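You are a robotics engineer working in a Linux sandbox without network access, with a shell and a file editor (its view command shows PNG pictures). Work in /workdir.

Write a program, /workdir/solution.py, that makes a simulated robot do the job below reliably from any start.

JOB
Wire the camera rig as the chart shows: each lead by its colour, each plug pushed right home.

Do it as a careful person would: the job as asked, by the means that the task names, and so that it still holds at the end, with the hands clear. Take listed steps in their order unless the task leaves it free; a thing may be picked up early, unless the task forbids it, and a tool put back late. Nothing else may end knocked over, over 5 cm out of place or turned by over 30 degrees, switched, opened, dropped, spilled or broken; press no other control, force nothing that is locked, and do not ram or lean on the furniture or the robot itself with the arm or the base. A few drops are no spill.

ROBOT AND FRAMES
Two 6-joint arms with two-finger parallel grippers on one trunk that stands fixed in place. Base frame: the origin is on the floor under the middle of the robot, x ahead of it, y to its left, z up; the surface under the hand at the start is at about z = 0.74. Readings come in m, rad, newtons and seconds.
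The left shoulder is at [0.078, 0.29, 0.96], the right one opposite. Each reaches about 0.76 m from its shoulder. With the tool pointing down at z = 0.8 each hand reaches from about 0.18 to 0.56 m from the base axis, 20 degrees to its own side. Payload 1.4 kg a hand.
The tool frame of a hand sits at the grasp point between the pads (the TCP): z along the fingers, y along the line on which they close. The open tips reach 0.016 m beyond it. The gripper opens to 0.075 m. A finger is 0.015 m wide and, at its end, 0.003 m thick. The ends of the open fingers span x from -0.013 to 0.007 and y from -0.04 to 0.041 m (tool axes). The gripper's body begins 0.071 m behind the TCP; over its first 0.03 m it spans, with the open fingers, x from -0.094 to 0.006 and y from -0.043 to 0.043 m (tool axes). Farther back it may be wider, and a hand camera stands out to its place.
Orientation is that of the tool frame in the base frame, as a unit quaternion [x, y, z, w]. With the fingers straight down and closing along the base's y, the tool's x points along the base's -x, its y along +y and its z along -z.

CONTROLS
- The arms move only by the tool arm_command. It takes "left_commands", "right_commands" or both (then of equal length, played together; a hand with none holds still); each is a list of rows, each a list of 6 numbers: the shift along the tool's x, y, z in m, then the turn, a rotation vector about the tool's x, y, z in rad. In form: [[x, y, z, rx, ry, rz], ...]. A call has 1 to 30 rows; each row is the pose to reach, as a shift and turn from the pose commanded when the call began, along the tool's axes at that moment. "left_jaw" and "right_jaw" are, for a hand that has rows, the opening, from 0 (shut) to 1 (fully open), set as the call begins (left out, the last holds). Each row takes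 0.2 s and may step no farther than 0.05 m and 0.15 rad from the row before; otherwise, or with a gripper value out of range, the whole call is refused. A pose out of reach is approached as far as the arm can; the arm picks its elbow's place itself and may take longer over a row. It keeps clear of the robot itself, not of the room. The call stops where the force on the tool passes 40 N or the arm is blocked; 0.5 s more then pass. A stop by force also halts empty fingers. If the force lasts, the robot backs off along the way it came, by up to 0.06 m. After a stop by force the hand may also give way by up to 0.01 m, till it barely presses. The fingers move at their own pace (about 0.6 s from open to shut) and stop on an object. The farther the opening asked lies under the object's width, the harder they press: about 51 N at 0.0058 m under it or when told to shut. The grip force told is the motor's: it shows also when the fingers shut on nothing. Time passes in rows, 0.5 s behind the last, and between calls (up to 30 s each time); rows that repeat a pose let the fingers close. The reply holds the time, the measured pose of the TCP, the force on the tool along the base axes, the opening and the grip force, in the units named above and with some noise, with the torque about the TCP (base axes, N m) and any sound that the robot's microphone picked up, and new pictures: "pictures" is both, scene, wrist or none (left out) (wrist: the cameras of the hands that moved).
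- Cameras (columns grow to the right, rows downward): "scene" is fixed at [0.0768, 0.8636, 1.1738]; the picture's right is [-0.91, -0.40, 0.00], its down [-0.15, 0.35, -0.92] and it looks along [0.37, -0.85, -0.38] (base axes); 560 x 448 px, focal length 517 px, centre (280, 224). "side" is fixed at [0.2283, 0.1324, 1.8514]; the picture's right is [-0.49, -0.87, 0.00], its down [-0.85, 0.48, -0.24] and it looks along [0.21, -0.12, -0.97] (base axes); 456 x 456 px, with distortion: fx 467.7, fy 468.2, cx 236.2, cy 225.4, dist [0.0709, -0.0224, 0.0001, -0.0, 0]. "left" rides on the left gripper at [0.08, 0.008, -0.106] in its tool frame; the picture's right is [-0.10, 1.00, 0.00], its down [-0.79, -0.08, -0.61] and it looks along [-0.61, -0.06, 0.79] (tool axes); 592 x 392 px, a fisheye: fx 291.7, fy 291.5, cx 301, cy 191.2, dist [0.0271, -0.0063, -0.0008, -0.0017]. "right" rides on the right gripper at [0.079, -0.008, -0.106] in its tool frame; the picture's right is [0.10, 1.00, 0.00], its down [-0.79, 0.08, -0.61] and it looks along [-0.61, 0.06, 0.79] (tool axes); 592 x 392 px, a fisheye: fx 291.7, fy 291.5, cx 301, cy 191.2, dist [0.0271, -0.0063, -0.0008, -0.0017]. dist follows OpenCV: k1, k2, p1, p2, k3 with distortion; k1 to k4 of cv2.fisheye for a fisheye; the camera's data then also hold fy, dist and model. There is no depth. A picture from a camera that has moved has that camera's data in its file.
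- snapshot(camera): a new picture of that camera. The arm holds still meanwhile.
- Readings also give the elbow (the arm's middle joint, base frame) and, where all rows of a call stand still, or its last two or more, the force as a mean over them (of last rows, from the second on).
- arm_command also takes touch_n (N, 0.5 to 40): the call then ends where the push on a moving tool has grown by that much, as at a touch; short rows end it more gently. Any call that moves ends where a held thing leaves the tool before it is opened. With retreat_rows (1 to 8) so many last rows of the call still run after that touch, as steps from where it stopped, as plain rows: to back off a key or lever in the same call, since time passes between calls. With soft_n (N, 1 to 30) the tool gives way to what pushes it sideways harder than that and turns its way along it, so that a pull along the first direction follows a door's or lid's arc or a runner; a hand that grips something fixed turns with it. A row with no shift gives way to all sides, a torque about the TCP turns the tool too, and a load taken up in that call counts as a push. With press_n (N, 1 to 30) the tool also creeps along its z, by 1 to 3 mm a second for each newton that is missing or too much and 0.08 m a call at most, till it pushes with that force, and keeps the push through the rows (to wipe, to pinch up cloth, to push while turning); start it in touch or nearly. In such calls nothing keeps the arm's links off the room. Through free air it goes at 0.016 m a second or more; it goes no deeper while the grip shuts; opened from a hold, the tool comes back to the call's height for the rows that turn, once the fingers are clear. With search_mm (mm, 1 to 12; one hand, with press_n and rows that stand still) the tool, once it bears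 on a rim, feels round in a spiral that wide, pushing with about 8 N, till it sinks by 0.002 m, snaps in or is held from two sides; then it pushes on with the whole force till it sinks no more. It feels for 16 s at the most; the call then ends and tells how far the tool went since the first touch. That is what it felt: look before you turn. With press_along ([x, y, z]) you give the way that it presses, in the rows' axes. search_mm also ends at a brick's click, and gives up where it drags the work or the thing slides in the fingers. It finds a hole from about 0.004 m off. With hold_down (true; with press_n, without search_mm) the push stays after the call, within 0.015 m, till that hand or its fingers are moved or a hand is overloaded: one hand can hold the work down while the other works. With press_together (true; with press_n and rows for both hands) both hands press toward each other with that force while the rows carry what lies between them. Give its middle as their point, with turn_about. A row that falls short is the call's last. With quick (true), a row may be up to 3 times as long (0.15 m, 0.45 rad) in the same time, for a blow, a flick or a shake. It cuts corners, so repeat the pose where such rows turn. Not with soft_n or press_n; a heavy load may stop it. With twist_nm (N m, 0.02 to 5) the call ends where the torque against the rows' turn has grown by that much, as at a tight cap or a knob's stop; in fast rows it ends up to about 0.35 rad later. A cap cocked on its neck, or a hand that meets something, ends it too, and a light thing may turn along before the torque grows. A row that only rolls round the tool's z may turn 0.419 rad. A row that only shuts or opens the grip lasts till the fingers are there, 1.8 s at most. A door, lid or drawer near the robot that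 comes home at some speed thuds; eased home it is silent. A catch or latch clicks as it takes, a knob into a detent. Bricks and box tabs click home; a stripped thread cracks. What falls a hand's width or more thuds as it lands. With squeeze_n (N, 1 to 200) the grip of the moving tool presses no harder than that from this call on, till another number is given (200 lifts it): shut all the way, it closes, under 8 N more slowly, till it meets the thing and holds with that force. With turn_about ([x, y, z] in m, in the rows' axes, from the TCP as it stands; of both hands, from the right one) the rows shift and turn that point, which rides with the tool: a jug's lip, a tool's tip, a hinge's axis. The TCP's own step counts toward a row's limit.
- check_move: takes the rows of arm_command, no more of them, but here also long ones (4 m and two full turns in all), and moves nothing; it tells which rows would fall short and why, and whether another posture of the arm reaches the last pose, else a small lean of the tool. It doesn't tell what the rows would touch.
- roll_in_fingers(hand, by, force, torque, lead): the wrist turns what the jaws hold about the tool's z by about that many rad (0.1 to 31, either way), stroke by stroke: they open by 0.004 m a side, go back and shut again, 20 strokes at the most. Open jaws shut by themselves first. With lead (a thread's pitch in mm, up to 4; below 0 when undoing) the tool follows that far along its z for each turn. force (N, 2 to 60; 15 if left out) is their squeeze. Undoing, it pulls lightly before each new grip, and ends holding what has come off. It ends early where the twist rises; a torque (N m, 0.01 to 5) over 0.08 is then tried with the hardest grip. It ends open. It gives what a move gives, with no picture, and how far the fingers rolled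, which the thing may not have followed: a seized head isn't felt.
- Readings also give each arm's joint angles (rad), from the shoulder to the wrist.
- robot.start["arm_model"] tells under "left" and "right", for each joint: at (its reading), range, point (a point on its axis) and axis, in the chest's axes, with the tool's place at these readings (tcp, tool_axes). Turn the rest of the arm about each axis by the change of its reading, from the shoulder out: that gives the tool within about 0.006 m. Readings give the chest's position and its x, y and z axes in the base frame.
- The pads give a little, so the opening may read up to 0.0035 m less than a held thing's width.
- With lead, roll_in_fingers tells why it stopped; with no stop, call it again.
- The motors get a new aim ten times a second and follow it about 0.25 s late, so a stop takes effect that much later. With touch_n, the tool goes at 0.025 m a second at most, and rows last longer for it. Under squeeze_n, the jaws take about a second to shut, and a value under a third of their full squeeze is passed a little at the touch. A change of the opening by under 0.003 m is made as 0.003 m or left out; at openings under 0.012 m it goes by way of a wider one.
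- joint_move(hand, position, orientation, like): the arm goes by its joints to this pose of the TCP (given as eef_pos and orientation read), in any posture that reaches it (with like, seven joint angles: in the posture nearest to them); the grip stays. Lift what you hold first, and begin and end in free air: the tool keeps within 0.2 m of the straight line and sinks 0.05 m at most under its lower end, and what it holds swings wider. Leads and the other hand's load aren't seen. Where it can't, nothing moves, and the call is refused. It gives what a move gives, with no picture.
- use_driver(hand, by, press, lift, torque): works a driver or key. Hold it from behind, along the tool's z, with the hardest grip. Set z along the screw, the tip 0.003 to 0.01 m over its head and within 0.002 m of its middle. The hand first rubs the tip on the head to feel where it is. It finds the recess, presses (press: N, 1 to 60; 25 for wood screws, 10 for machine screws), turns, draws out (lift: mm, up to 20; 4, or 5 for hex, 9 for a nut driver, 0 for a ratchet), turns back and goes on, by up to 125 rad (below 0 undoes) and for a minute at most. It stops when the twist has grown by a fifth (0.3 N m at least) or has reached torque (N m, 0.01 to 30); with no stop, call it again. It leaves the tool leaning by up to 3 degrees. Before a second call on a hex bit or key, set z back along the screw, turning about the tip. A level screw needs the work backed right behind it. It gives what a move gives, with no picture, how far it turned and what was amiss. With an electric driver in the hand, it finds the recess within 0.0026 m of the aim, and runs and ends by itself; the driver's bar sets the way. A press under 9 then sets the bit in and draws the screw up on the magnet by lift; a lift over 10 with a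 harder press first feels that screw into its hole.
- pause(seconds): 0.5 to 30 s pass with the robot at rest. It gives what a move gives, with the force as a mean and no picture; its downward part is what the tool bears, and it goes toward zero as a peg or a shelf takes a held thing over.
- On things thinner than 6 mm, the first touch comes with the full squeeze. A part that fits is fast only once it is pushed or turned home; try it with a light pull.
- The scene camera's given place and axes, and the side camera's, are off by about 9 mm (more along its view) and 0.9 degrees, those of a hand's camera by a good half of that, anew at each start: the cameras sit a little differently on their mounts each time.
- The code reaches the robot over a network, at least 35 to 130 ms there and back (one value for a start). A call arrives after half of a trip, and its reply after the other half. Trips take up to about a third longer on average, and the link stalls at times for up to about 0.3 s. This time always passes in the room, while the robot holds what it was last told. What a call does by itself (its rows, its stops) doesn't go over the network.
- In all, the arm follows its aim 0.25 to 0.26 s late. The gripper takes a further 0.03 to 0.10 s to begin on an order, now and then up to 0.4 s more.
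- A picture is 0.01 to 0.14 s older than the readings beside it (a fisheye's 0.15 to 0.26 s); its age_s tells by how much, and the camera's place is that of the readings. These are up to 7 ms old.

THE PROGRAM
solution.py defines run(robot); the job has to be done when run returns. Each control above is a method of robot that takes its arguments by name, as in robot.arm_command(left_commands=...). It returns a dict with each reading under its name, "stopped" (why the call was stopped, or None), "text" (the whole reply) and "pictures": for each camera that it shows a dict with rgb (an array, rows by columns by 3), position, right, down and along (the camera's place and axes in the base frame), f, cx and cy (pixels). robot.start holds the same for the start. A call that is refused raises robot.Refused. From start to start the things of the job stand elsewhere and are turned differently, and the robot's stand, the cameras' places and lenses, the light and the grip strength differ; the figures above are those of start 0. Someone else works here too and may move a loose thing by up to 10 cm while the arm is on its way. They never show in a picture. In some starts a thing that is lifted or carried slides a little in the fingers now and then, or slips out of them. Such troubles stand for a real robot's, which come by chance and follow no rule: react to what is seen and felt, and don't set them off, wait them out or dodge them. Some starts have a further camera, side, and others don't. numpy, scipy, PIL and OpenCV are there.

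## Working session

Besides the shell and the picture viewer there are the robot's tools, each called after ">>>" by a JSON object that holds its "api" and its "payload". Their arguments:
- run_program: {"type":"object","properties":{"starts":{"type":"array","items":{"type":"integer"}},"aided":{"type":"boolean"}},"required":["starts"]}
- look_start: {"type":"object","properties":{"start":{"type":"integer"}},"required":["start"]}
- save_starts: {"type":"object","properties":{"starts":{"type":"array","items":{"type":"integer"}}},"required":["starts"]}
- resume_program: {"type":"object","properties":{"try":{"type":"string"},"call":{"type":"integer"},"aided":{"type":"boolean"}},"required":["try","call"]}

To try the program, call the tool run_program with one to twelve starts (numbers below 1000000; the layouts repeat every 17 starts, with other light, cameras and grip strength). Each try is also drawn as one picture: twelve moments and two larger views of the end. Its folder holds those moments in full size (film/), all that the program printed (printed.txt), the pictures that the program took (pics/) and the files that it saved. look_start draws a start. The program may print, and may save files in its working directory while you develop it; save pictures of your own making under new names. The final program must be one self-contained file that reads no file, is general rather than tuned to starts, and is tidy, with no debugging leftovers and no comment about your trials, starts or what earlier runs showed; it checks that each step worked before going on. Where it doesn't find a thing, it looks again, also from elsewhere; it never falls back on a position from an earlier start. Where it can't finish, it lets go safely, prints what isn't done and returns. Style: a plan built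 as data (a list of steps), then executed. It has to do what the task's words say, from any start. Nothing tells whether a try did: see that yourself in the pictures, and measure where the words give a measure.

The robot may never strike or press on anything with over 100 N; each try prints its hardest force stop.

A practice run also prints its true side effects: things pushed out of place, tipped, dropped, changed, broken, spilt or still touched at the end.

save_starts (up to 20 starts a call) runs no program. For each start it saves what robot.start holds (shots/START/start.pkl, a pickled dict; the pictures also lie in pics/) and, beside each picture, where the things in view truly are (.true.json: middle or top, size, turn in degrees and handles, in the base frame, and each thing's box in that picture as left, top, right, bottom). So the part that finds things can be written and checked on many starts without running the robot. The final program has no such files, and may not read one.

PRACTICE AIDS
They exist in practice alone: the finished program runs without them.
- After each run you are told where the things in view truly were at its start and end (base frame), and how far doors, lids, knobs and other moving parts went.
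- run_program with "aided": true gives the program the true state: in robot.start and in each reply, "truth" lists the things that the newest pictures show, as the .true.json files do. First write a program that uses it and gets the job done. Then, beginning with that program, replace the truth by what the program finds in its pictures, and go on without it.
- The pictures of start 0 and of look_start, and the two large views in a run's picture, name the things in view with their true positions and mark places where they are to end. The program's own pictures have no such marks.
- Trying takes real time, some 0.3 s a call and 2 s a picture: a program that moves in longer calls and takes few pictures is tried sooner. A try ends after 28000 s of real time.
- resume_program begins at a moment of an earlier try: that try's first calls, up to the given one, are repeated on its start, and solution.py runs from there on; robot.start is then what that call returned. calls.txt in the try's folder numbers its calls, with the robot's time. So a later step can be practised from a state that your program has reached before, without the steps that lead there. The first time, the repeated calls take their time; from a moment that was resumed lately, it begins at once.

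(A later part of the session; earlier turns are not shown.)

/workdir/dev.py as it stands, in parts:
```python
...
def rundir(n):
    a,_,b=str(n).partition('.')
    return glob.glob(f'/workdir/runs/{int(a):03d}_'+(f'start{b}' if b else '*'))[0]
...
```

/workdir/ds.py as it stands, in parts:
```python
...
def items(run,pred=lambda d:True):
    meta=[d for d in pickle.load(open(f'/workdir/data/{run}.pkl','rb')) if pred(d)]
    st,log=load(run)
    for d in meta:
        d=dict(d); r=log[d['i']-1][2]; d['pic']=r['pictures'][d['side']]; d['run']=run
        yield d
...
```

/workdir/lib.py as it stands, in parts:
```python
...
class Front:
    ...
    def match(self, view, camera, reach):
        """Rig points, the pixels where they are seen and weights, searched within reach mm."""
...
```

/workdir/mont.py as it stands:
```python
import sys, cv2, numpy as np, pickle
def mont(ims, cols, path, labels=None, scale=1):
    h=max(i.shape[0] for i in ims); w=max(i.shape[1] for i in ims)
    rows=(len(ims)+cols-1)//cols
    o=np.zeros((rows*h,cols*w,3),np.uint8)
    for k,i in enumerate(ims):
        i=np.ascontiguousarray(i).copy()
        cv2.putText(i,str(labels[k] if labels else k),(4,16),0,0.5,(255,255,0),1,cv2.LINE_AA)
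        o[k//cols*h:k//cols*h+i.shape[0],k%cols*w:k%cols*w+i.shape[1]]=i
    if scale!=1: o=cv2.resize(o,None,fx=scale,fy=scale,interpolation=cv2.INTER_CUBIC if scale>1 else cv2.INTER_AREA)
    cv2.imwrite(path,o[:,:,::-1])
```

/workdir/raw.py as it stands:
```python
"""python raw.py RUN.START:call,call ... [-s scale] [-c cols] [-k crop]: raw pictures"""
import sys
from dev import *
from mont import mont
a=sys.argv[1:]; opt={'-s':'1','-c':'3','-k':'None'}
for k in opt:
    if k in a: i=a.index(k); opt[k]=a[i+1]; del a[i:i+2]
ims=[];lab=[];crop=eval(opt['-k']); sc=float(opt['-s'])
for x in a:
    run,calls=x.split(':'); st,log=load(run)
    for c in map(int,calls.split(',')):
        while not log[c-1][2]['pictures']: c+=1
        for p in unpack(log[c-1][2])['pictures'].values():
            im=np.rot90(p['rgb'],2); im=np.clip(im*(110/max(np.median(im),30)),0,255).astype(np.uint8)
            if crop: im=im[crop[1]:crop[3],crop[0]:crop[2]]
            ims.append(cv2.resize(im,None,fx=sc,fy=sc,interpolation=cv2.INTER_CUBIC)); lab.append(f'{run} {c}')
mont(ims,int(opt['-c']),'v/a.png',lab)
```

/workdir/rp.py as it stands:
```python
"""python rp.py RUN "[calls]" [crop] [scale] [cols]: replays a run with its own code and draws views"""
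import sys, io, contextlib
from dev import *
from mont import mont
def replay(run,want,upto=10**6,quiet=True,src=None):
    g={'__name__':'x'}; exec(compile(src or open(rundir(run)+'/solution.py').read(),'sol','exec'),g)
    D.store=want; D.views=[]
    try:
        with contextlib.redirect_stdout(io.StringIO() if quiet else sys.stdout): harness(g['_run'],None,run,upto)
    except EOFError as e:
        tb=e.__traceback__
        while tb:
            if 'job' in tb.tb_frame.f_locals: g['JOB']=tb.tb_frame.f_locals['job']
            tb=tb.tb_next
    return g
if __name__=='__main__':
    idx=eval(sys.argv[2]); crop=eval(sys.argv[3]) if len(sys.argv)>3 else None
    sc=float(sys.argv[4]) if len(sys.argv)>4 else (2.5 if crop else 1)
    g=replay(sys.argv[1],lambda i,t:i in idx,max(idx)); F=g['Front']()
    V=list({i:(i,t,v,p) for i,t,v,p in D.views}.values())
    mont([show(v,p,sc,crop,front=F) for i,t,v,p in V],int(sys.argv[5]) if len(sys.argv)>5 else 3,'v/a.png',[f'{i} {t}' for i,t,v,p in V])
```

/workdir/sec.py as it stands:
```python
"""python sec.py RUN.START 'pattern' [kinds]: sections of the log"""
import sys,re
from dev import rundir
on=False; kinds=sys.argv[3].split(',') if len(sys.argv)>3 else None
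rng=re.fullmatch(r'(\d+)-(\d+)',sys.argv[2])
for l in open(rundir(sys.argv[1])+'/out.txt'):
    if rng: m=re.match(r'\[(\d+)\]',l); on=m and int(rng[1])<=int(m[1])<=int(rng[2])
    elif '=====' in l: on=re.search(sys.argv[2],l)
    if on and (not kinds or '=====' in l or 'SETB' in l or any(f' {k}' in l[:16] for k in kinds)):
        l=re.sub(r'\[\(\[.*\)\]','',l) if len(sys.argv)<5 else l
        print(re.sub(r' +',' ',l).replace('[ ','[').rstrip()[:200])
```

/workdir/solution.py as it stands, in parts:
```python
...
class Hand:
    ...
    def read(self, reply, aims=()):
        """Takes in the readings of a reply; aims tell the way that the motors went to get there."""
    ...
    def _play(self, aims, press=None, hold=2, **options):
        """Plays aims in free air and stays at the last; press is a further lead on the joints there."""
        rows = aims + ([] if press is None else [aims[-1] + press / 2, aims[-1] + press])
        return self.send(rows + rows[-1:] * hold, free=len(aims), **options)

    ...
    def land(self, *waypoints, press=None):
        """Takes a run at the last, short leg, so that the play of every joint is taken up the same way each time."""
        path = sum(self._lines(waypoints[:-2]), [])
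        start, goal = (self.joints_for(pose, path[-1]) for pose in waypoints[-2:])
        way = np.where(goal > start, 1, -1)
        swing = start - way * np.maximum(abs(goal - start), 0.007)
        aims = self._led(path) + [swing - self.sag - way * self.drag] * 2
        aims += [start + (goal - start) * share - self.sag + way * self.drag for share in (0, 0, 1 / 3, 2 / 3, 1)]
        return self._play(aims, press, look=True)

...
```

View /workdir/v/a.png

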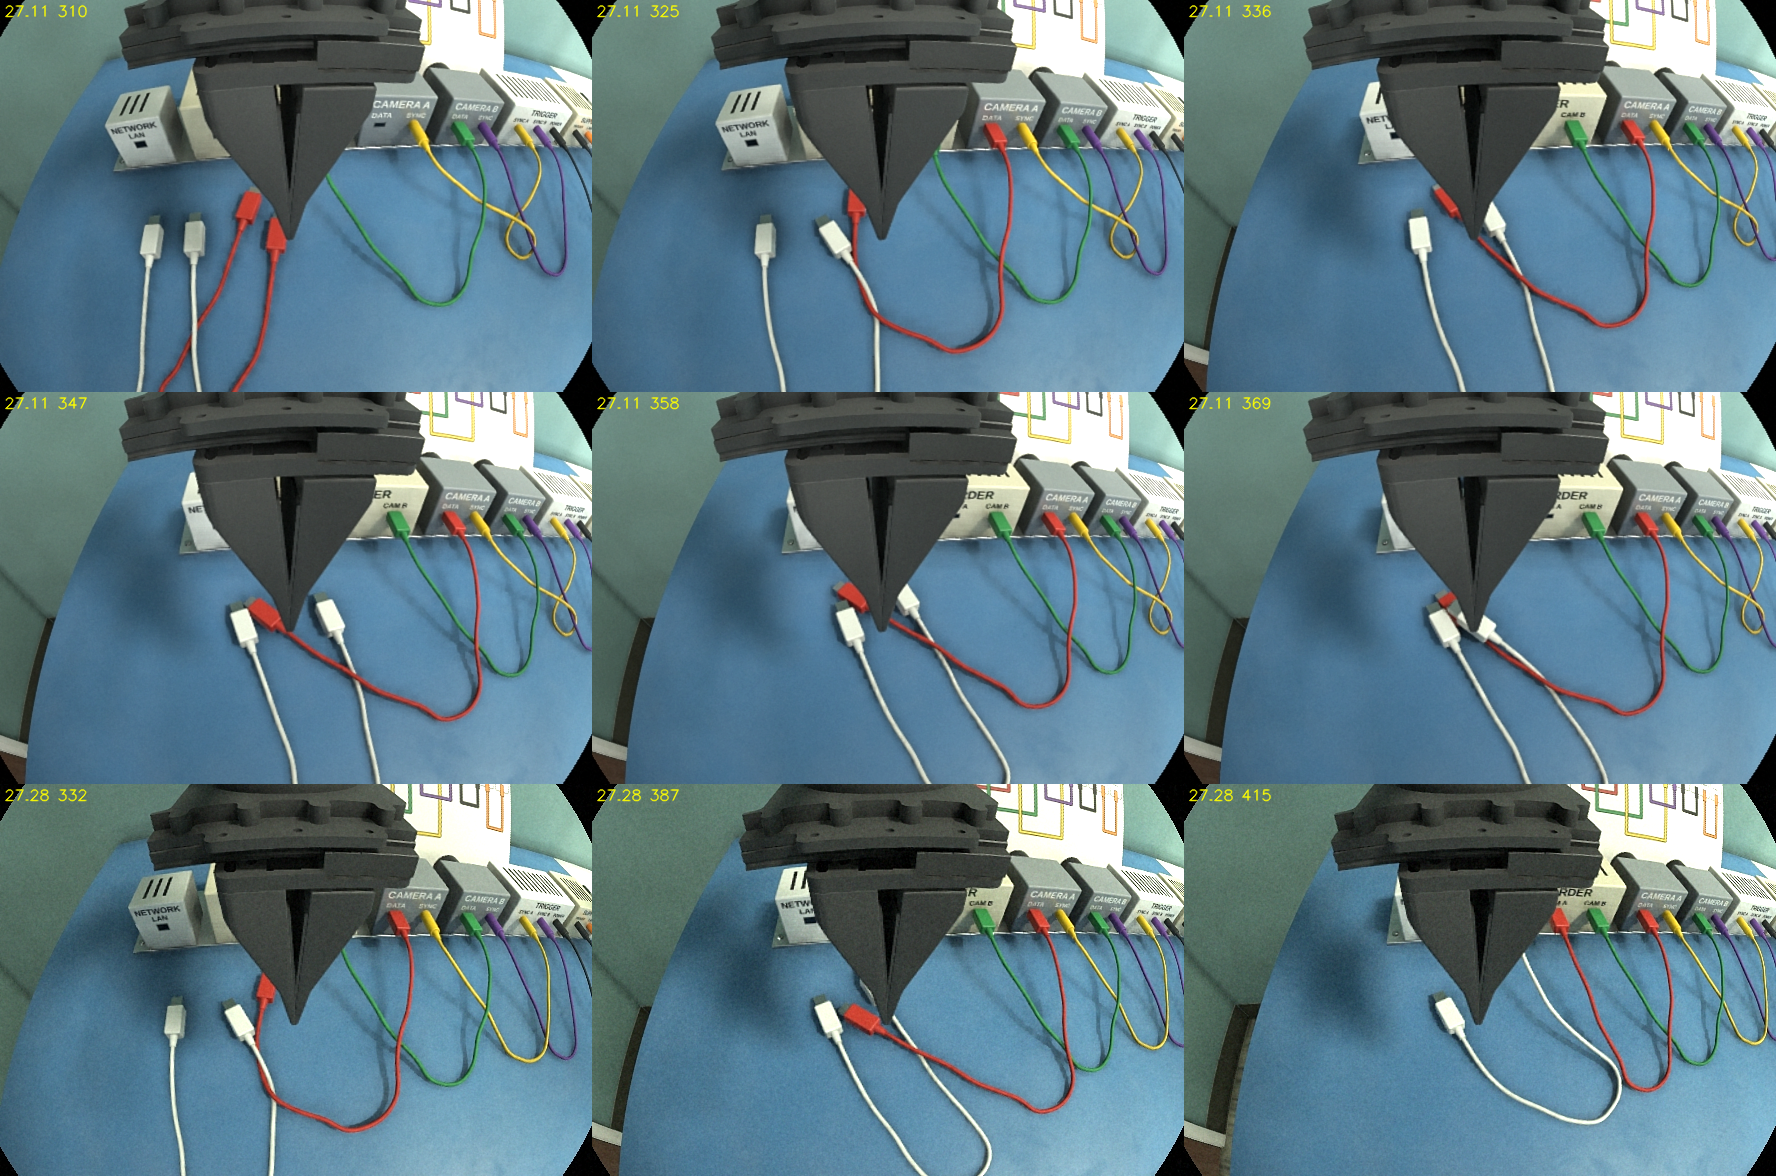

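```bash
cd /workdir && python raw.py 27.4:125,139,141,145,153,159 27.21:114,129,146 -c 3 -s 1; python sec.py 27.4 126-165 | grep -v "^\[[0-9]*\] \(land\|grip\|push\|    miss\)" | cut -c1-190 | head -50
```

```text
[126] note 26 [0.5 -0.2 0.4 0.3 -0.2 -0.1] pu(-111,-102,5 s1.15 c0.00 v0.00 t16) pu(-124,-156,-25 s1.19 c0.00 v0.00 t17) ye(-60,74,36 s1.29 c0.00 v0.00 t22) ye(-54,37,42 s1.33 c0.01 v0.00 t2
[126] ===== purple TRIGGER/SYNC B [-111.4 -102.3 -35.3 0.0 0.0 4.6] try 1
[127] note 19 [-0.4 -0.2 -0.5 0.0 0.1 0.1] pu(-112,-102,4 s1.14 c0.00 v0.00 t9) pu(-124,-156,-25 s1.20 c0.00 v0.00 t8) ye(-60,74,36 s1.31 c0.02 v0.00 t22) ye(-54,38,42 s1.35 c0.06 v0.00 t22)
[128] pick 24 [0.3 -0.5 -0.6 -0.1 0.1 0.1] plug [-109.1 -101.5 -38.1 0.0 -0.1 4.1] 0.99 off [-2.7 -1.0 23.9 -0.1 0.1 0.1] [0.1 -0.1 0.5]
[129] pick 17 [0.0 0.1 -0.1 0.0 -0.0 0.1] plug [-109.6 -101.5 -38.0 0.0 -0.1 4.3] 0.93 off [0.7 0.9 -0.1 0.0 0.2 -0.2] [-1.0 -0.2 4.9]
[129] pick 17 [0.0 0.1 -0.1 0.0 -0.0 0.1] plug [-109.4 -101.5 -38.2 0.0 -0.1 4.3] 0.95 off [0.5 0.9 0.1 0.0 0.2 -0.2] [-1.0 -0.2 4.9]
[130] width 0.0114 54.3
[130] held 17 [0.0 -0.0 1.1 0.2 -2.3 -0.1] 0.65 0.93 0.62 nominal [-1.1 -0.0 1.0 0.0 -2.3 -0.1]
[130] way [-109.4 -101.3 -33.1] top 0
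[132] miss [-0.1 0.6]
[134] !! arm_command ['heard: snap']
[138] seat TRIGGER/SYNC B 31 [0.2 -0.3 -0.0 0.0 1.8 -0.2] 0.76 1.0 [0.6 0.2]
[138] note 31 [-0.2 1.1 0.3 0.1 -0.1 0.1] pu(-31,-196,-47 s1.10 c0.00 v0.00 t11) ye(-60,74,37 s1.33 c0.00 v0.00 t11) ye(-54,38,43 s1.34 c0.00 v0.00 t10) gr(-33,101,-13 s1.33 c0.11 v0.00 t2)
[139] note 23 [0.4 0.2 0.2 -0.1 -0.3 -0.1] pu(-30,-197,-47 s1.08 c0.00 v0.00 t22) ye(-60,74,36 s1.31 c0.00 v0.00 t22) ye(-54,38,42 s1.36 c0.02 v0.00 t22) gr(-33,101,-13 s1.30 c0.09 v0.00 t22
[140] note 21 [0.3 0.4 0.3 0.3 -0.1 -0.1] ye(-60,74,37 s1.28 c0.00 v0.00 t22) ye(-54,37,42 s1.33 c0.00 v0.00 t22) gr(-33,101,-13 s1.29 c0.03 v0.00 t22)
[140] ===== purple CAMERA B/SYNC [-30.5 -196.6 -35.3 0.0 0.0 -47.3] try 1
[141] note 15 [-0.4 0.4 -0.2 0.1 0.1 0.1] pu(-31,-195,-47 s1.29 c0.00 v0.00 t9)
[141] tow purple right [-30.9 -195.1 -35.4 0.0 0.0 -46.6] [-92.9 0.0 -3.4 0.0 0.0 6.0] 24 False 0.0
[141] parting [11.7 13.7 0.0]
[142] pick 12 [0.5 -0.8 -0.6 -0.2 0.0 -0.1] plug [-38.7 -204.2 -35.4 0.0 0.0 -46.6] 0.62 off [7.7 8.5 13.6 0.0 0.1 0.2] [1.9 1.4 -0.6]
[142] parting [19.5 22.8 0.0]
[143] pick 11 [0.3 -0.1 -0.0 0.0 -0.0 0.0] plug [-40.7 -206.5 -35.4 0.0 0.0 -46.6] 0.46 off [1.3 4.2 13.2 0.1 0.1 0.2] [0.7 1.0 -0.7]
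[143] parting [20.8 24.3 0.0]
[144] pick 10 [-0.0 -0.1 -0.1 -0.0 0.0 0.0] plug [-45.2 -211.8 -35.4 0.0 0.0 -46.6] 0.46 off [3.5 6.6 13.5 0.2 0.2 -0.0] [1.3 1.1 -0.8]
[144] parting [26.0 30.4 0.0]
[145] pick 10 [0.1 -0.0 -0.0 0.0 -0.0 0.0] plug [-45.2 -211.8 -35.4 0.0 0.0 -46.6] 0.38 off [-0.4 1.5 15.2 0.3 -0.1 -0.0] [1.9 1.4 -0.6]
[145] SETBACK pick the lead is not under the hand
[148] note 23 [0.0 0.1 -0.3 -0.1 -0.1 -0.0] ye(-60,74,36 s1.31 c0.00 v0.00 t22) ye(-54,38,42 s1.33 c0.03 v0.00 t22) gr(-33,101,-14 s1.33 c0.10 v0.00 t22) gr(-20,149,-13 s1.33 c0.00 v0.00 t22
[149] note 21 [0.2 0.2 0.5 0.2 -0.2 -0.0] ye(-60,74,36 s1.33 c0.00 v0.00 t22) ye(-54,37,42 s1.29 c0.03 v0.00 t22) gr(-33,101,-12 s1.26 c0.07 v0.00 t22)
[149] ===== search purple
[150] note 18 [-0.4 0.8 -0.8 -0.3 -0.0 0.1] ye(-60,74,36 s1.29 c0.02 v0.00 t22) ye(-54,38,42 s1.35 c0.01 v0.00 t22) gr(-33,101,-13 s1.31 c0.00 v0.00 t22) gr(-20,150,-13 s1.33 c0.00 v0.00 t22
[151] note 27 [-0.1 0.3 -1.1 -0.3 0.1 -0.2] pu(-11,-195,-30 s1.17 c0.13 v0.00 t22) ye(-60,75,35 s1.29 c0.06 v0.00 t22) gr(-33,101,-14 s1.32 c0.00 v0.00 t22) gr(-20,149,-14 s1.32 c0.00 v0.00 
[151] ===== purple CAMERA B/SYNC [-10.7 -195.0 -35.3 0.0 0.0 -29.7] try 2
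[152] note 14 [-0.1 -0.7 1.3 0.4 0.1 0.1]
[152] tow purple right [-10.7 -195.0 -35.3 0.0 0.0 -29.7] [-84.2 -14.1 -3.5 0.0 0.0 24.0] 24 False 0.01
[152] parting [-0.2 -2.0 -0.0]
[153] pick 25 [-0.1 -0.2 0.0 0.1 0.0 0.1] plug [-10.7 -195.0 -35.3 0.0 0.0 -29.7] 0.0 off [-0.4 -0.2 14.6 -0.1 0.4 -0.1] [-1.5 -0.7 0.5]
[153] SETBACK pick the lead is not under the hand
[156] note 21 [0.5 0.0 0.0 0.0 -0.3 0.0] ye(-60,74,36 s1.34 c0.00 v0.00 t22) ye(-54,37,42 s1.32 c0.04 v0.00 t22) gr(-33,101,-13 s1.30 c0.10 v0.00 t22)
[157] note 24 [-0.3 0.0 0.1 -0.1 -0.0 0.1] ye(-60,74,36 s1.32 c0.00 v0.00 t22) ye(-54,38,42 s1.34 c0.07 v0.00 t22) gr(-33,101,-13 s1.30 c0.00 v0.00 t22) gr(-20,149,-13 s1.32 c0.00 v0.00 t22)
[157] ===== purple CAMERA B/SYNC [-10.7 -195.0 -35.3 0.0 0.0 -29.7] try 3
[158] note 15 [-0.5 0.1 0.4 0.1 0.2 0.0]
[158] tow purple right [-10.7 -195.0 -35.3 0.0 0.0 -29.7] [-105.8 -24.4 -3.5 0.0 0.0 27.0] 24 False 0.0
[159] pick 23 [-0.1 -0.1 -0.4 0.0 0.1 -0.0] plug [-10.7 -195.0 -35.3 0.0 0.0 -29.7] 0.0 off [-0.5 -0.7 20.4 0.1 0.3 -0.4] [-0.0 0.0 0.4]
[159] SETBACK pick the lead is not under the hand
[162] note 21 [0.3 -0.2 0.1 -0.0 -0.2 -0.0] ye(-60,74,36 s1.31 c0.03 v0.00 t22) ye(-54,38,42 s1.32 c0.02 v0.00 t22) gr(-33,101,-13 s1.27 c0.08 v0.00 t0)
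[163] note 24 [-0.3 -0.1 0.1 -0.2 -0.0 0.0] ye(-60,74,36 s1.29 c0.00 v0.00 t22) ye(-54,38,42 s1.34 c0.03 v0.00 t22) gr(-33,101,-13 s1.33 c0.14 v0.00 t22) gr(-20,149,-13 s1.32 c0.00 v0.00 t22
[163] ===== purple CAMERA B/SYNC [-10.7 -195.0 -35.3 0.0 0.0 -29.7] try 4
[164] note 15 [-0.3 0.2 0.2 0.2 0.1 0.1]
[164] tow purple right [-10.7 -195.0 -35.3 0.0 0.0 -29.7] [-126.3 -36.9 -3.5 0.0 0.0 33.0] 24 False 0.0
```

View /workdir/v/a.png

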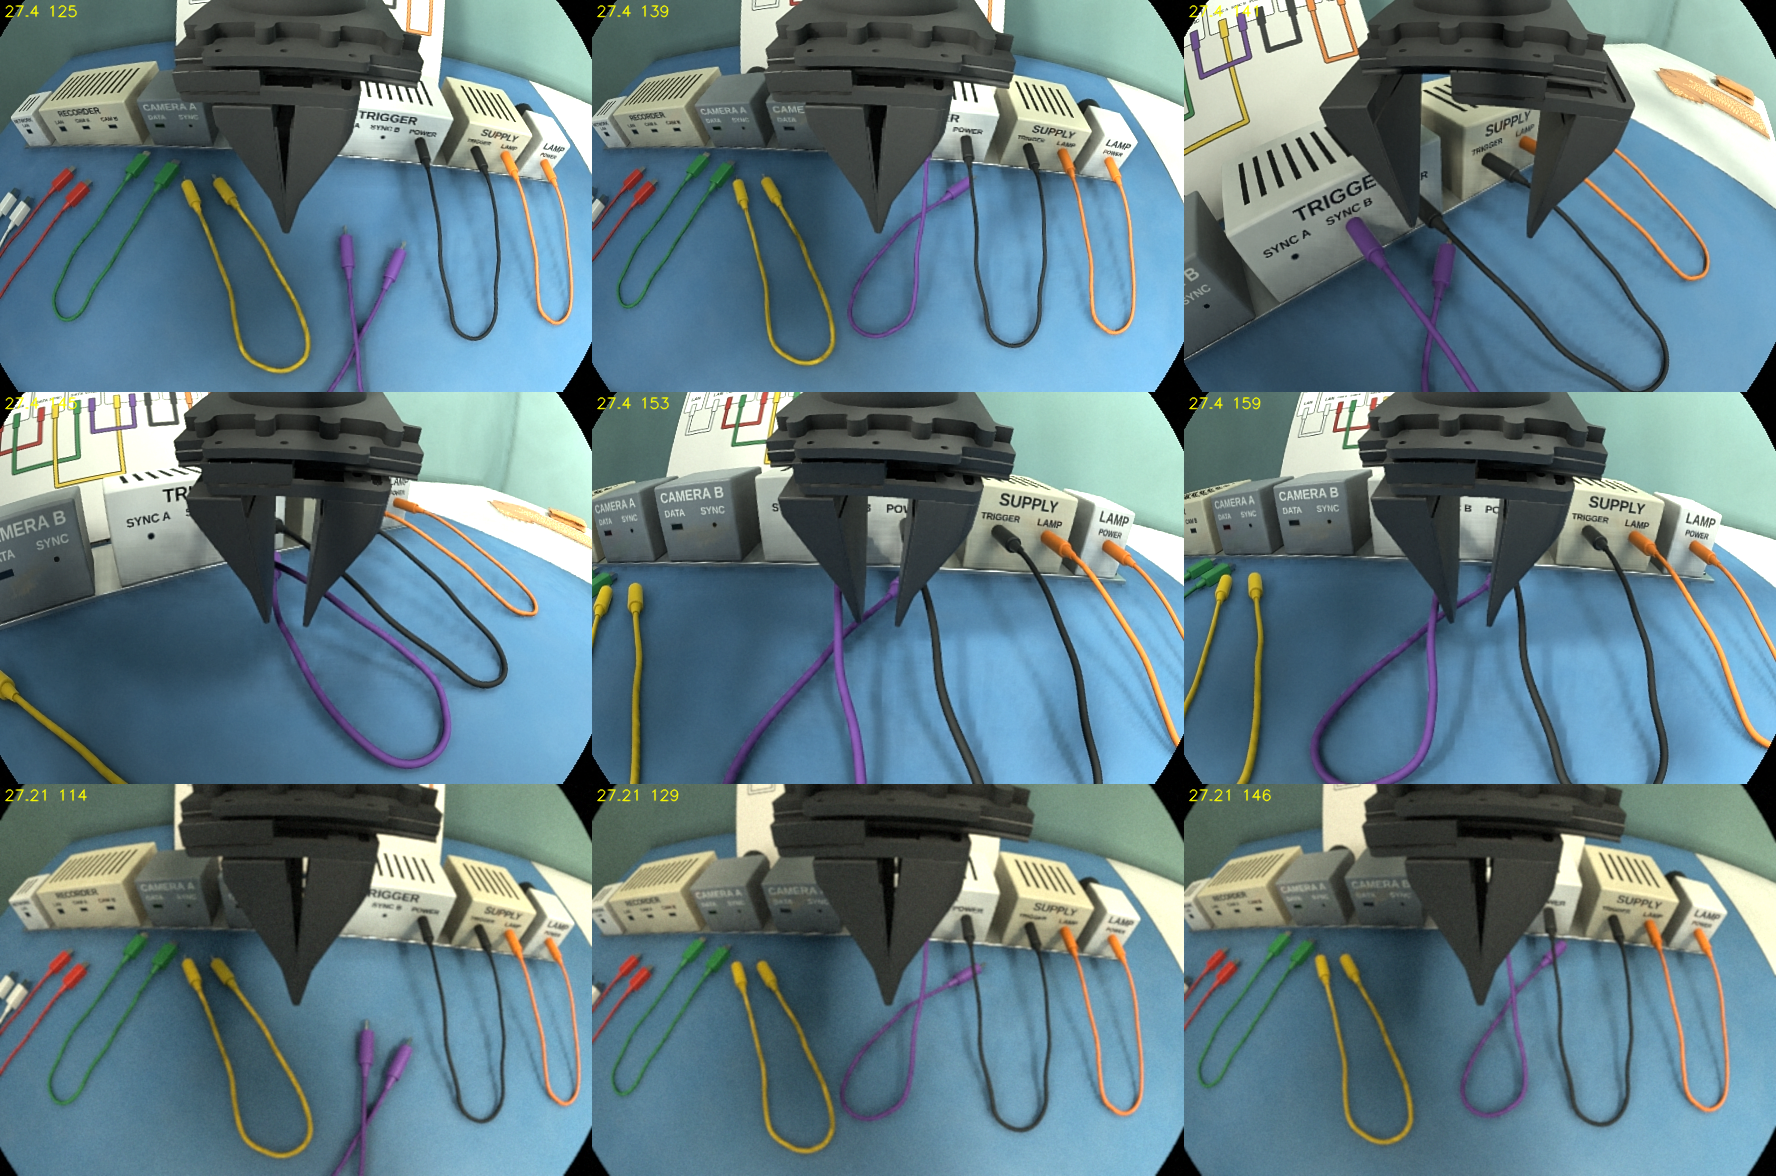

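```bash
cd /workdir && python sec.py 27.26 224-295 | grep -E "pick|held|grip|push|miss|SETBACK|=====|!!|width|seat" | sed -E 's/\[[-0-9. ]+\] (rear|nose|plug)/\1/' | cut -c1-175
```

```text
[224] ===== white RECORDER/LAN [-47.9 378.6 -34.8 0.0 0.0 69.5] try 1
[226] pick 4 plug [-47.7 378.8 -35.1 -0.3 0.2 67.2] 0.96 off [1.1 -0.8 22.9 0.3 0.1 0.6] [-0.0 0.0 0.5]
[227] pick 4 plug [-47.8 378.5 -34.8 -0.5 0.2 67.1] 0.97 off [1.3 -0.5 -0.2 0.5 0.2 -0.2] [-1.3 0.4 2.7]
[227] pick 4 plug [-47.8 378.5 -34.9 -0.5 0.2 67.1] 0.97 off [1.3 -0.5 -0.2 0.5 0.1 -0.2] [-1.3 0.4 2.7]
[228] width 0.0162 53.9
[228] held 4 [-0.2 0.5 0.6 -0.1 -0.1 0.4] 0.85 0.85 0.68 nominal [0.2 0.4 0.6 -0.1 0.1 0.4]
[229] grip 19 rear 0.1 0.61 0.0161
[230] grip 16 rear 0.3 0.87 0.0161
[230] miss [0.4 3.3]
[231] grip 13 rear 0.1 0.64 0.0161
[231] miss [-0.5 -3.8]
[232] grip 14 rear 0.3 0.59 0.0161
[232] miss [0.5 3.4]
[233] grip 14 rear 0.1 0.68 0.0161
[233] miss [0.2 -3.5]
[234] grip 13 rear 0.3 0.82 0.0161
[234] miss [0.4 3.1]
[235] grip 14 rear 0.1 0.62 0.0161
[235] miss [-1.6 -3.9]
[236] grip 13 rear 0.4 0.79 0.0161
[236] miss [0.3 3.0]
[237] grip 14 rear 0.1 0.62 0.0161
[237] miss [-0.2 -0.4]
[238] push 7.5 17 nose [0.4 -0.2 -0.8] [-0.0 0.6 -0.4] [-8.1 0.5 1.1] []
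[240] grip 13 rear 0.2 0.65 0.0161
[240] miss [-0.2 -0.4]
[241] push 7.5 17 nose [0.5 -0.1 -0.5] [-0.1 0.2 -0.2] [-8.0 0.5 1.7] []
[243] grip 13 rear 0.2 0.61 0.0161
[243] miss [0.6 -2.3]
[244] grip 13 rear 0.3 0.79 0.0161
[244] miss [0.3 4.2]
[245] grip 14 rear 0.2 0.64 0.0161
[245] miss [-0.3 -2.6]
[246] grip 13 rear 0.3 0.82 0.0161
[246] miss [0.2 3.6]
[247] grip 13 rear 0.3 0.68 0.0161
[247] miss [-0.9 -4.4]
[247] SETBACK insert the plug does not go in
[254] ===== white NETWORK/LAN [-96.2 369.0 -34.8 0.0 0.0 37.7] try 1
[256] pick 11 plug [-96.1 367.5 -36.6 -0.2 -0.3 38.5] 1.0 off [0.7 -1.4 23.7 -0.1 0.2 -0.2] [0.2 0.2 0.8]
[257] pick 8 plug [-95.4 367.8 -37.1 -0.2 -0.5 38.4] 0.98 off [-0.4 -1.1 -0.0 -0.1 0.4 0.0] [-1.9 0.1 5.0]
[257] pick 8 plug [-95.1 368.0 -37.3 -0.2 -0.6 38.3] 0.98 off [-0.7 -1.3 0.3 -0.1 0.4 0.1] [-1.9 0.1 5.0]
[258] width 0.0161 54.0
[258] held 8 [-0.0 0.1 0.3 0.0 -0.3 0.4] 1.0 1.0 0.83 nominal [-0.0 0.1 0.2 -0.2 -0.0 0.4]
[259] grip 8 rear 0.2 0.93 0.0161
[260] grip 9 rear 0.2 0.88 0.0161
[260] miss [-0.2 0.8]
[261] push 7.5 12 nose [1.6 -0.2 0.2] [-0.1 0.0 -0.2] [-7.2 0.4 -2.6] []
[262] !! arm_command ['heard: snap']
[262] push 30 9 nose [10.3 0.1 2.4] [0.1 -2.1 -0.2] [1.4 -0.4 -3.2] ['snap']
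[266] seat NETWORK/LAN 12 [0.4 -0.5 -0.1 -0.1 0.6 -0.3] 0.87 1.0 [0.7 0.4]
[268] ===== white RECORDER/LAN [-40.4 370.4 -34.7 0.0 0.0 61.2] try 2
[270] pick 7 plug [-40.3 370.3 -32.9 -0.3 -0.1 57.7] 0.9 off [2.3 0.5 20.6 0.2 -0.1 0.2] [-0.0 0.4 0.5]
[271] pick 6 plug [-40.0 370.5 -33.0 -0.4 -0.1 57.9] 0.87 off [1.3 -0.1 -2.3 0.2 -0.1 -0.3] [-0.4 -0.1 2.6]
[271] pick 6 plug [-37.5 373.8 -35.9 -0.1 -0.1 57.7] 0.71 off [-1.1 -3.4 0.6 -0.1 -0.2 -0.1] [-0.4 -0.1 2.6]
[272] width 0.0161 54.1
[272] held 6 [-0.1 0.1 0.1 -0.0 -0.0 0.3] 0.83 0.83 0.49 nominal [2.3 0.2 0.0 -0.1 0.1 0.3]
[273] grip 14 rear 1.5 0.59 0.0161
[273] SETBACK carry the plug has shifted in the fingers
[280] ===== white RECORDER/LAN [-60.5 341.7 -34.8 0.0 0.0 51.1] try 3
[282] pick 13 plug [-60.8 341.4 -31.9 -0.2 0.1 44.8] 0.8 off [2.1 0.1 19.0 0.0 0.1 -0.4] [0.2 -0.2 0.6]
[283] pick 8 plug [-61.5 341.4 -31.7 -0.2 0.0 45.6] 0.76 off [0.6 0.9 -3.8 -0.1 -0.0 -1.0] [0.0 -0.3 0.6]
[283] pick 8 plug [-56.2 346.1 -36.6 -0.1 -0.1 44.4] 0.48 off [-4.3 -4.2 1.1 -0.2 0.0 0.2] [0.0 -0.3 0.6]
[284] pick 8 plug [-60.6 342.0 -32.5 -0.1 0.2 45.7] 0.78 off [1.7 4.2 -3.4 0.2 0.1 -1.4] [-2.4 -0.2 4.6]
[284] pick 8 plug [-56.2 346.2 -36.6 0.2 0.0 47.7] 0.57 off [-3.4 0.8 0.8 -0.2 0.1 -3.4] [-2.4 -0.2 4.6]
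[285] width 0.0161 54.4
[285] held 7 [0.0 -0.1 -1.8 -3.0 3.0 0.2] 0.67 0.96 0.45 nominal [-0.6 -0.1 -1.8 -0.0 4.4 0.3]
[286] grip 14 rear 1.5 0.61 0.0161
[286] SETBACK carry the plug has shifted in the fingers
[293] ===== white RECORDER/LAN [-55.5 314.4 -34.8 0.0 0.0 45.6] try 4
[295] pick 9 plug [-55.0 313.7 -31.1 -0.1 0.0 35.1] 0.7 off [-2.9 0.8 16.2 0.0 0.2 -0.9] [0.5 -0.0 0.3]
```

```bash
cd /workdir && cat > t32.py <<'EOF'
from rp import *
run=sys.argv[1]; a,b=int(sys.argv[2]),int(sys.argv[3])
src=open(rundir(run)+'/solution.py').read()
src=src.replace('''        return self._play(aims, press, look=True)''','''        q0=self.motors
        v=self._play(aims, press, look=True)
        np.set_printoptions(precision=1,suppress=True,linewidth=200)
        if %d<=len(self.robot.log)<=%d: print(len(self.robot.log),'way',way,'g-s',(goal-start)*1e3,'q0-g',(q0-goal)*1e3,'\\n   m-g',(self.motors-goal)*1e3,'q-g',(self.q-goal)*1e3,'sag',self.sag*1e3,'drag',self.drag*1e3,'press',None if press is None else press*1e3,file=sys.stderr)
        return v'''%(a,b))
replay(run,lambda i,t:False,b,src=src)
EOF
python t32.py 27.26 229 237; grep -E "^\[23[0-7]\] land" runs/027_start26/out.txt | cut -c1-150
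```

```text
[230] land [ 0.0 -0.6] lag [0.4 2.7] lead [-0.0 -1.4] nose [2.3 0.3 1.6] [-2.6  0.0  0.8]
[231] land [ 0.0 -0.6] lag [-0.1 -2.4] lead [0.1 0.4] nose [-2.3 -0.4 -3.2] [-4.2  0.0 -0.5]
[232] land [ 0.0 -0.6] lag [0.1 2.1] lead [-0.0 -1.2] nose [2.6 0.3 1.4] [-2.4 -0.5  1.1]
[233] land [ 0.0 -0.6] lag [ 0.4 -2.0] lead [-0.3  0.3] nose [-2.6  0.3 -2.8] [-3.1 -0.2 -0.4]
[234] land [ 0.0 -0.6] lag [0.3 1.4] lead [-0.5 -0.7] nose [2.5 0.3 1.2] [-2.9  0.1  1.4]
[235] land [ 0.0 -0.6] lag [-1.2 -2.3] lead [0.4 1.0] nose [-2.5 -1.4 -3.1] [-4.3 -0.5  1.1]
[236] land [ 0.0 -0.6] lag [0.1 1.7] lead [ 0.3 -0.3] nose [2.2 0.2 1.2] [-3.6  0.1  0.1]
[237] land [ 0.0 -0.6] lag [-0.0  0.7] lead [ 0.4 -0.8] nose [-1.4 -0.2 -0.3] [-4.0  0.6  0.5]229 way [-1  1 -1  1 -1 -1] g-s [ -2.4  12.2 -20.9   8.4  -1.0  -2.2] q0-g [ -56.1  160.4 -158.4  347.1  349.2 1116.1] 
   m-g [-3.3  1.8 -0.2  2.8 -5.2 -0.3] q-g [-0.5  0.7  0.3  2.3 -4.7  0.2] sag [-5.6 11.0 -0.9 -4.2  2.9 -0.4] drag [ 6.7 11.1  4.9  5.8  6.6  6.9] press None
230 way [-1  1 -1  1 -1 -1] g-s [ -2.3  12.4 -21.5   8.8  -1.0  -2.1] q0-g [  2.8 -22.1  47.7 -18.3   2.5   4.6] 
   m-g [ -4.1   2.7 -12.3  10.2  -0.8  -5.7] q-g [ -1.3   1.6 -11.8   9.7  -0.3  -5.2] sag [-5.6 11.0 -0.9 -4.2  2.9 -0.4] drag [ 6.7 11.1  4.9  5.8  6.6  6.9] press [ -2.6  -4.0  -9.2 -46.8   7.9   0.0]
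231 way [-1  1 -1  1 -1 -1] g-s [ -2.3  12.4 -21.6   9.0  -1.0  -2.1] q0-g [ -3.7 -11.4  -1.5  14.9  -2.0  -5.5] 
   m-g [-2.5 -0.8  2.5 10.2 -4.3 -2.7] q-g [ 0.3 -1.9  3.0  9.7 -3.8 -2.2] sag [-5.6 11.0 -0.9 -4.2  2.9 -0.4] drag [ 6.7 11.1  4.9  5.8  6.6  6.9] press [ -2.6  -4.0  -9.1 -47.6   7.9  -0.1]
232 way [-1  1 -1  1 -1 -1] g-s [ -2.3  12.4 -21.5   8.8  -1.0  -2.1] q0-g [-2.9 12.5 -6.3  5.2 -5.2 -3.9] 
   m-g [-4.4  1.8 -8.3  5.4 -2.6 -6.1] q-g [-1.6  0.7 -7.8  4.9 -2.1 -5.6] sag [-5.6 11.0 -0.9 -4.2  2.9 -0.4] drag [ 6.7 11.1  4.9  5.8  6.6  6.9] press [ -2.6  -4.0  -9.1 -46.6   7.7  -0.2]
233 way [-1  1 -1  1 -1 -1] g-s [ -2.3  12.4 -21.6   9.0  -1.0  -2.1] q0-g [ -4.0 -12.8   3.5   8.1  -2.8  -5.8] 
   m-g [-4.0  0.8 -4.1 21.2 -6.2 -5.2] q-g [-1.2 -0.3 -3.6 20.7 -5.7 -4.7] sag [-5.6 11.0 -0.9 -4.2  2.9 -0.4] drag [ 6.7 11.1  4.9  5.8  6.6  6.9] press [ -2.6  -4.0  -9.1 -47.5   7.9  -0.1]
234 way [-1  1 -1  1 -1 -1] g-s [ -2.3  12.4 -21.5   8.8  -1.0  -2.1] q0-g [ -5.9  14.7 -14.7  17.6  -7.4  -6.6] 
   m-g [-4.4  2.7 -7.4  5.4 -0.2 -3.0] q-g [-1.6  1.6 -6.9  4.9  0.3 -2.5] sag [-5.6 11.0 -0.9 -4.2  2.9 -0.4] drag [ 6.7 11.1  4.9  5.8  6.6  6.9] press [ -2.6  -4.0  -9.1 -46.8   7.7  -0.1]
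235 way [-1  1 -1  1 -1 -1] g-s [ -2.3  12.4 -21.6   9.0  -1.0  -2.1] q0-g [ -3.6 -11.1   3.9   6.8   1.1  -3.0] 
   m-g [-1.9  1.6 -1.2 13.8 -6.0 -2.3] q-g [ 0.9  0.5 -0.7 13.3 -5.5 -1.8] sag [-5.6 11.0 -0.9 -4.2  2.9 -0.4] drag [ 6.7 11.1  4.9  5.8  6.6  6.9] press [ -2.6  -4.0  -9.1 -47.4   7.9  -0.0]
236 way [-1  1 -1  1 -1 -1] g-s [ -2.3  12.4 -21.5   8.8  -1.0  -2.1] q0-g [ -0.8  16.8 -12.5  10.7  -6.8  -1.1] 
   m-g [-4.0  2.1 -5.1  2.9 -4.3 -6.5] q-g [-1.2  1.0 -4.6  2.4 -3.8 -6.0] sag [-5.6 11.0 -0.9 -4.2  2.9 -0.4] drag [ 6.7 11.1  4.9  5.8  6.6  6.9] press [ -2.6  -4.0  -9.1 -46.7   7.7  -0.4]
237 way [-1  1 -1  1 -1 -1] g-s [ -2.3  12.4 -21.6   9.0  -1.0  -2.1] q0-g [-3.1 -9.8  4.2  4.6 -2.7 -5.8] 
   m-g [-3.6 -2.4 -4.3 17.6 -7.6 -4.7] q-g [-0.8 -3.5 -3.8 17.1 -7.1 -4.2] sag [-5.6 11.0 -0.9 -4.2  2.9 -0.4] drag [ 6.7 11.1  4.9  5.8  6.6  6.9] press [ -2.6  -4.0  -9.1 -47.5   7.9  -0.1]
```

```bash
cd /workdir && cat > an8.py <<'EOF'
import re,glob,sys,collections,numpy as np
S=collections.defaultdict(list)
for run in sys.argv[1:]:
  for d in sorted(glob.glob(f'runs/{int(run):03d}_*')):
    L=open(d+'/out.txt').read().split('\n'); col=None; P=[]
    for l in L:
        m=re.match(r'\[(\d+)\] ===== (\w+) ',l)
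        if m: col=m[2]; P=[]
        m=re.match(r'\[(\d+)\] pick (\d+) .* plug \[[^]]*\] ([\d.]+) off \[([^]]*)\]',l)
        if m: P.append((int(m[1]),float(m[3]),float(m[4].split()[2])))
        m=re.match(r'\[(\d+)\] held \d+ \[[^]]*\] ([\d. ]+) nominal',l)
        if m and len(P)>1 and P[-1][0]==P[-2][0]: S[col].append((P[-2][2],P[-2][1],P[-1][1],float(m[2].split()[-1]),d[5:]+':'+m[1]))
for c,v in S.items():
    a=np.array([x[:4] for x in v]); print(c,len(a),'z pct',np.percentile(a[:,0],[2,10,50,90,98]).round(1),'rear agree',np.percentile(a[:,3],[2,10,50]).round(2))
    print('    ',[(x[4],x[0],x[1],x[2]) for x in v if x[0]<-1.2])
EOF
python an8.py 25 26 27; python sec.py 27.22 34-62 | grep -E "held|grip|push|miss|SETBACK|=====|!!|width|seat" | sed -E 's/\[[-0-9. ]+\] (rear|nose|plug|change)/\1/' | cut -c1-135
```

```text
orange 72 z pct [-1.1 -1.  -0.6 -0.1  0.6] rear agree [0.32 0.67 0.79]
     [('025_start3:47', -1.3, 0.98, 0.9)]
black 72 z pct [-1.  -0.7 -0.2  1.   2.5] rear agree [0.07 0.33 0.41]
     []
purple 73 z pct [-0.8 -0.6 -0.2  0.6  1.5] rear agree [0.28 0.46 0.62]
     []
yellow 71 z pct [-1.2 -0.9 -0.3  0.8  2. ] rear agree [0.32 0.52 0.8 ]
     [('025_start11:170', -1.6, 0.92, 0.88)]
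green 69 z pct [-0.7 -0.1  0.8  1.5  1.7] rear agree [0.15 0.41 0.62]
     [('026_start21:285', -2.3, 0.57, 0.5)]
red 71 z pct [-1.3 -0.7  0.3  0.8  1. ] rear agree [0.31 0.68 0.84]
     [('025_start9:183', -1.5, 0.9, 0.83), ('026_start22:304', -2.6, 0.53, 0.52)]
white 78 z pct [-2.9 -1.5 -0.7  0.1  0.4] rear agree [0.39 0.45 0.84]
     [('026_start18:313', -1.4, 0.9, 0.78), ('026_start23:307', -1.8, 0.93, 0.83), ('026_start26:300', -2.4, 0.72, 0.62), ('026_start26:312', -1.7, 0.71, 0.61), ('026_start26:324', -1.9, 0.56, 0.47), ('026_start26:335', -1.4, 0.59, 0.56), ('027_start21:335', -1.3, 0.85, 0.81), ('027_start23:291', -1.3, 0.9, 0.85), ('027_start26:272', -2.3, 0.87, 0.71), ('027_start26:285', -3.4, 0.78, 0.57), ('027_start26:317', -3.5, 0.69, 0.55), ('027_start26:330', -1.3, 0.62, 0.58), ('027_start9:262', -2.5, 0.82, 0.5)]
[34] ===== orange SUPPLY/LAMP [-21.1 -324.8 -35.3 0.0 0.0 -8.6] try 1
[38] width 0.0116 60.4
[38] held 17 [0.0 0.4 -0.0 -0.0 -0.1 1.2] 0.76 0.76 0.74 nominal [2.6 0.4 -0.0 0.0 -0.1 1.2]
[39] grip 24 change [-0.1 -0.1 0.2 0.0 -1.2 -0.4] 0.8 0.0116 []
[40] grip 25 change [1.5 0.3 -1.4 0.0 10.8 0.2] 0.89 0.0116 []
[40] miss [-0.5 -0.2]
[41] push 7.5 26 nose [0.1 -0.5 0.4] [-0.2 10.6 0.2] [-6.4 0.1 -1.8] [] []
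[43] grip 24 change [-0.1 -0.1 -0.5 0.0 0.4 -0.1] 0.82 0.0116 []
[43] miss [0.3 -2.4]
[44] grip 24 change [-0.0 -0.1 0.1 0.0 -0.4 -0.3] 0.89 0.0116 []
[44] miss [0.3 -0.6]
[45] push 7.5 25 nose [0.2 0.3 -0.1] [-0.1 0.1 -0.1] [-7.0 -0.4 -1.1] [] []
[47] grip 24 change [-0.1 -0.2 -0.1 -0.0 -0.1 -0.4] 0.95 0.0116 []
[47] miss [0.4 -2.8]
[48] grip 25 change [-0.1 -0.1 -0.3 0.0 0.2 -0.1] 0.83 0.0116 []
[48] miss [0.1 1.7]
[49] grip 25 change [-0.1 -0.2 -0.2 -0.0 -0.1 -0.2] 0.84 0.0116 []
[49] miss [0.0 1.7]
[50] grip 24 change [-0.1 -0.1 -0.3 -0.0 0.2 -0.1] 0.94 0.0116 []
[50] miss [0.3 -0.6]
[51] push 7.5 25 nose [0.6 0.4 -1.0] [0.0 0.1 -0.0] [-4.9 0.1 -3.3] [] []
[53] grip 25 change [-0.0 -0.1 -0.3 0.0 0.3 -0.1] 0.89 0.0116 []
[53] miss [-0.6 -0.5]
[54] push 7.5 26 nose [0.1 -0.6 1.3] [0.2 0.4 -0.2] [-6.4 -0.4 -1.6] [] []
[56] grip 25 change [-0.1 -0.2 -0.2 -0.0 -0.1 -0.2] 0.95 0.0116 []
[56] miss [-1.4 1.4]
[57] push 7.5 26 nose [0.1 -0.1 2.0] [-0.2 0.2 -0.3] [-6.5 -0.1 -1.9] [] []
[59] grip 24 change [-0.1 -0.0 -0.3 -0.0 0.1 -0.0] 0.88 0.0116 []
[59] miss [1.7 -2.1]
[60] grip 25 change [-0.0 -0.1 -0.2 0.0 0.4 -0.1] 0.89 0.0116 []
[60] miss [-0.8 2.3]
[61] grip 25 change [-0.0 -0.1 -0.2 0.0 0.2 -0.2] 0.83 0.0116 []
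[61] miss [0.8 0.8]
[62] push 7.5 26 nose [0.1 -0.5 1.4] [-0.1 0.0 -0.1] [-4.9 -1.0 -1.8] [] []
```

```bash
cd /workdir && cat > an9.py <<'EOF'
import re,glob,sys,numpy as np
for run in sys.argv[1:]:
  for d in sorted(glob.glob(f'runs/{int(run):03d}_*')):
    L=open(d+'/out.txt').read().split('\n'); col=None; ev=[]; feels=0; out='';
    def flush():
        if ev: print(d[5:],col,' '.join(ev),'feels',feels,out)
    for l in L:
        m=re.match(r'\[(\d+)\] ===== (\w+) ',l)
        if m: flush(); col=m[2]; ev=[]; feels=0; out=''
        m=re.match(r'\[(\d+)\] grip .* change \[([^]]*)\] ([\d. ]+)',l)
        if m:
            c=np.array(m[2].split(),float)
            if abs(c[4])>3.5 or np.linalg.norm(c[:3])>1.8: ev.append(f'{m[1]}:{c[[0,2,4]]}@{m[3].split()[-2]}')
        m=re.match(r'\[(\d+)\] grip .* rear ([\d.]+) ([\d.]+)',l)
        if m and (float(m[2])>1.0 or float(m[3])<0.3): ev.append(f'{m[1]}:rear{m[2]}@{m[3]}')
        if 'push 7.5' in l: feels+=1
        if 'SETBACK' in l: out+=l[-22:]
        if re.match(r'\[(\d+)\] seat',l) and not out: out='ok'
    flush()
EOF
python an9.py 25 26 27
```

```text
025_start10 black 64:[ 0.1  2.3 -5. ]@0.8 feels 1 ok
025_start2 red 201:[ 0.7 -0.5  4.8]@0.94 feels 1 ok
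025_start6 black 87:[ 0.1  2.2 -4.9]@0.82 feels 1 ok
026_start12 green 214:[ 1.2 -1.1  9.2]@0.87 feels 1 ok
026_start13 white 219:rear1.5@0.46 feels 0 shifted in the fingers
026_start16 green 178:[ 0.6 -0.5  3.7]@0.86 feels 1 ok
026_start16 white 248:rear1.3@0.43 feels 7 ok
026_start21 red 375:[-0.7  0.5 -4.8]@0.98 feels 1 ok
026_start22 red 305:[ 0.1 -4.2 11. ]@0.76 feels 0 shifted in the fingers
026_start22 white 330:rear1.1@0.46 337:rear1.5@0.46 feels 2 shifted in the fingers
026_start26 white 302:rear1.8@0.7 feels 0 shifted in the fingers
026_start26 white 313:rear1.5@0.59 feels 0 shifted in the fingers
026_start26 white 325:rear2.4@0.61 feels 0 shifted in the fingers
026_start26 white 336:rear1.6@0.59 feels 0 shifted in the fingers
026_start26 white 400:rear1.5@0.71 feels 0 shifted in the fingers
026_start26 white 411:rear1.3@0.74 412:rear1.3@0.71 415:rear1.2@0.68 418:rear1.3@0.68 421:rear1.2@0.73 424:rear1.2@0.76 425:rear1.2@0.7 428:rear1.2@0.7 431:rear1.2@0.7 434:rear1.2@0.68 435:rear1.3@0.7 436:rear1.1@0.68 feels 8 he plug does not go in
027_start21 red 321:[ -1.4   1.2 -17.9]@1.0 feels 1 ok
027_start22 orange 40:[ 1.5 -1.4 10.8]@0.89 feels 6 shifted in the fingers
027_start22 white 318:rear1.1@0.62 feels 1 ok
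027_start26 white 273:rear1.5@0.59 feels 0 shifted in the fingers
027_start26 white 286:rear1.5@0.61 feels 0 shifted in the fingers
027_start26 white 318:rear1.7@0.55 feels 0 shifted in the fingers
027_start26 white 331:rear1.6@0.5 feels 0 shifted in the fingers
027_start4 purple 362:[ 0.1  2.2 -4.6]@0.88 feels 1 ok
027_start9 white 263:rear1.4@0.65 264:rear1.3@0.71 265:rear1.4@0.69 266:rear1.4@0.73 269:rear1.3@0.7 272:rear1.5@0.67 feels 2 shifted in the fingers
```

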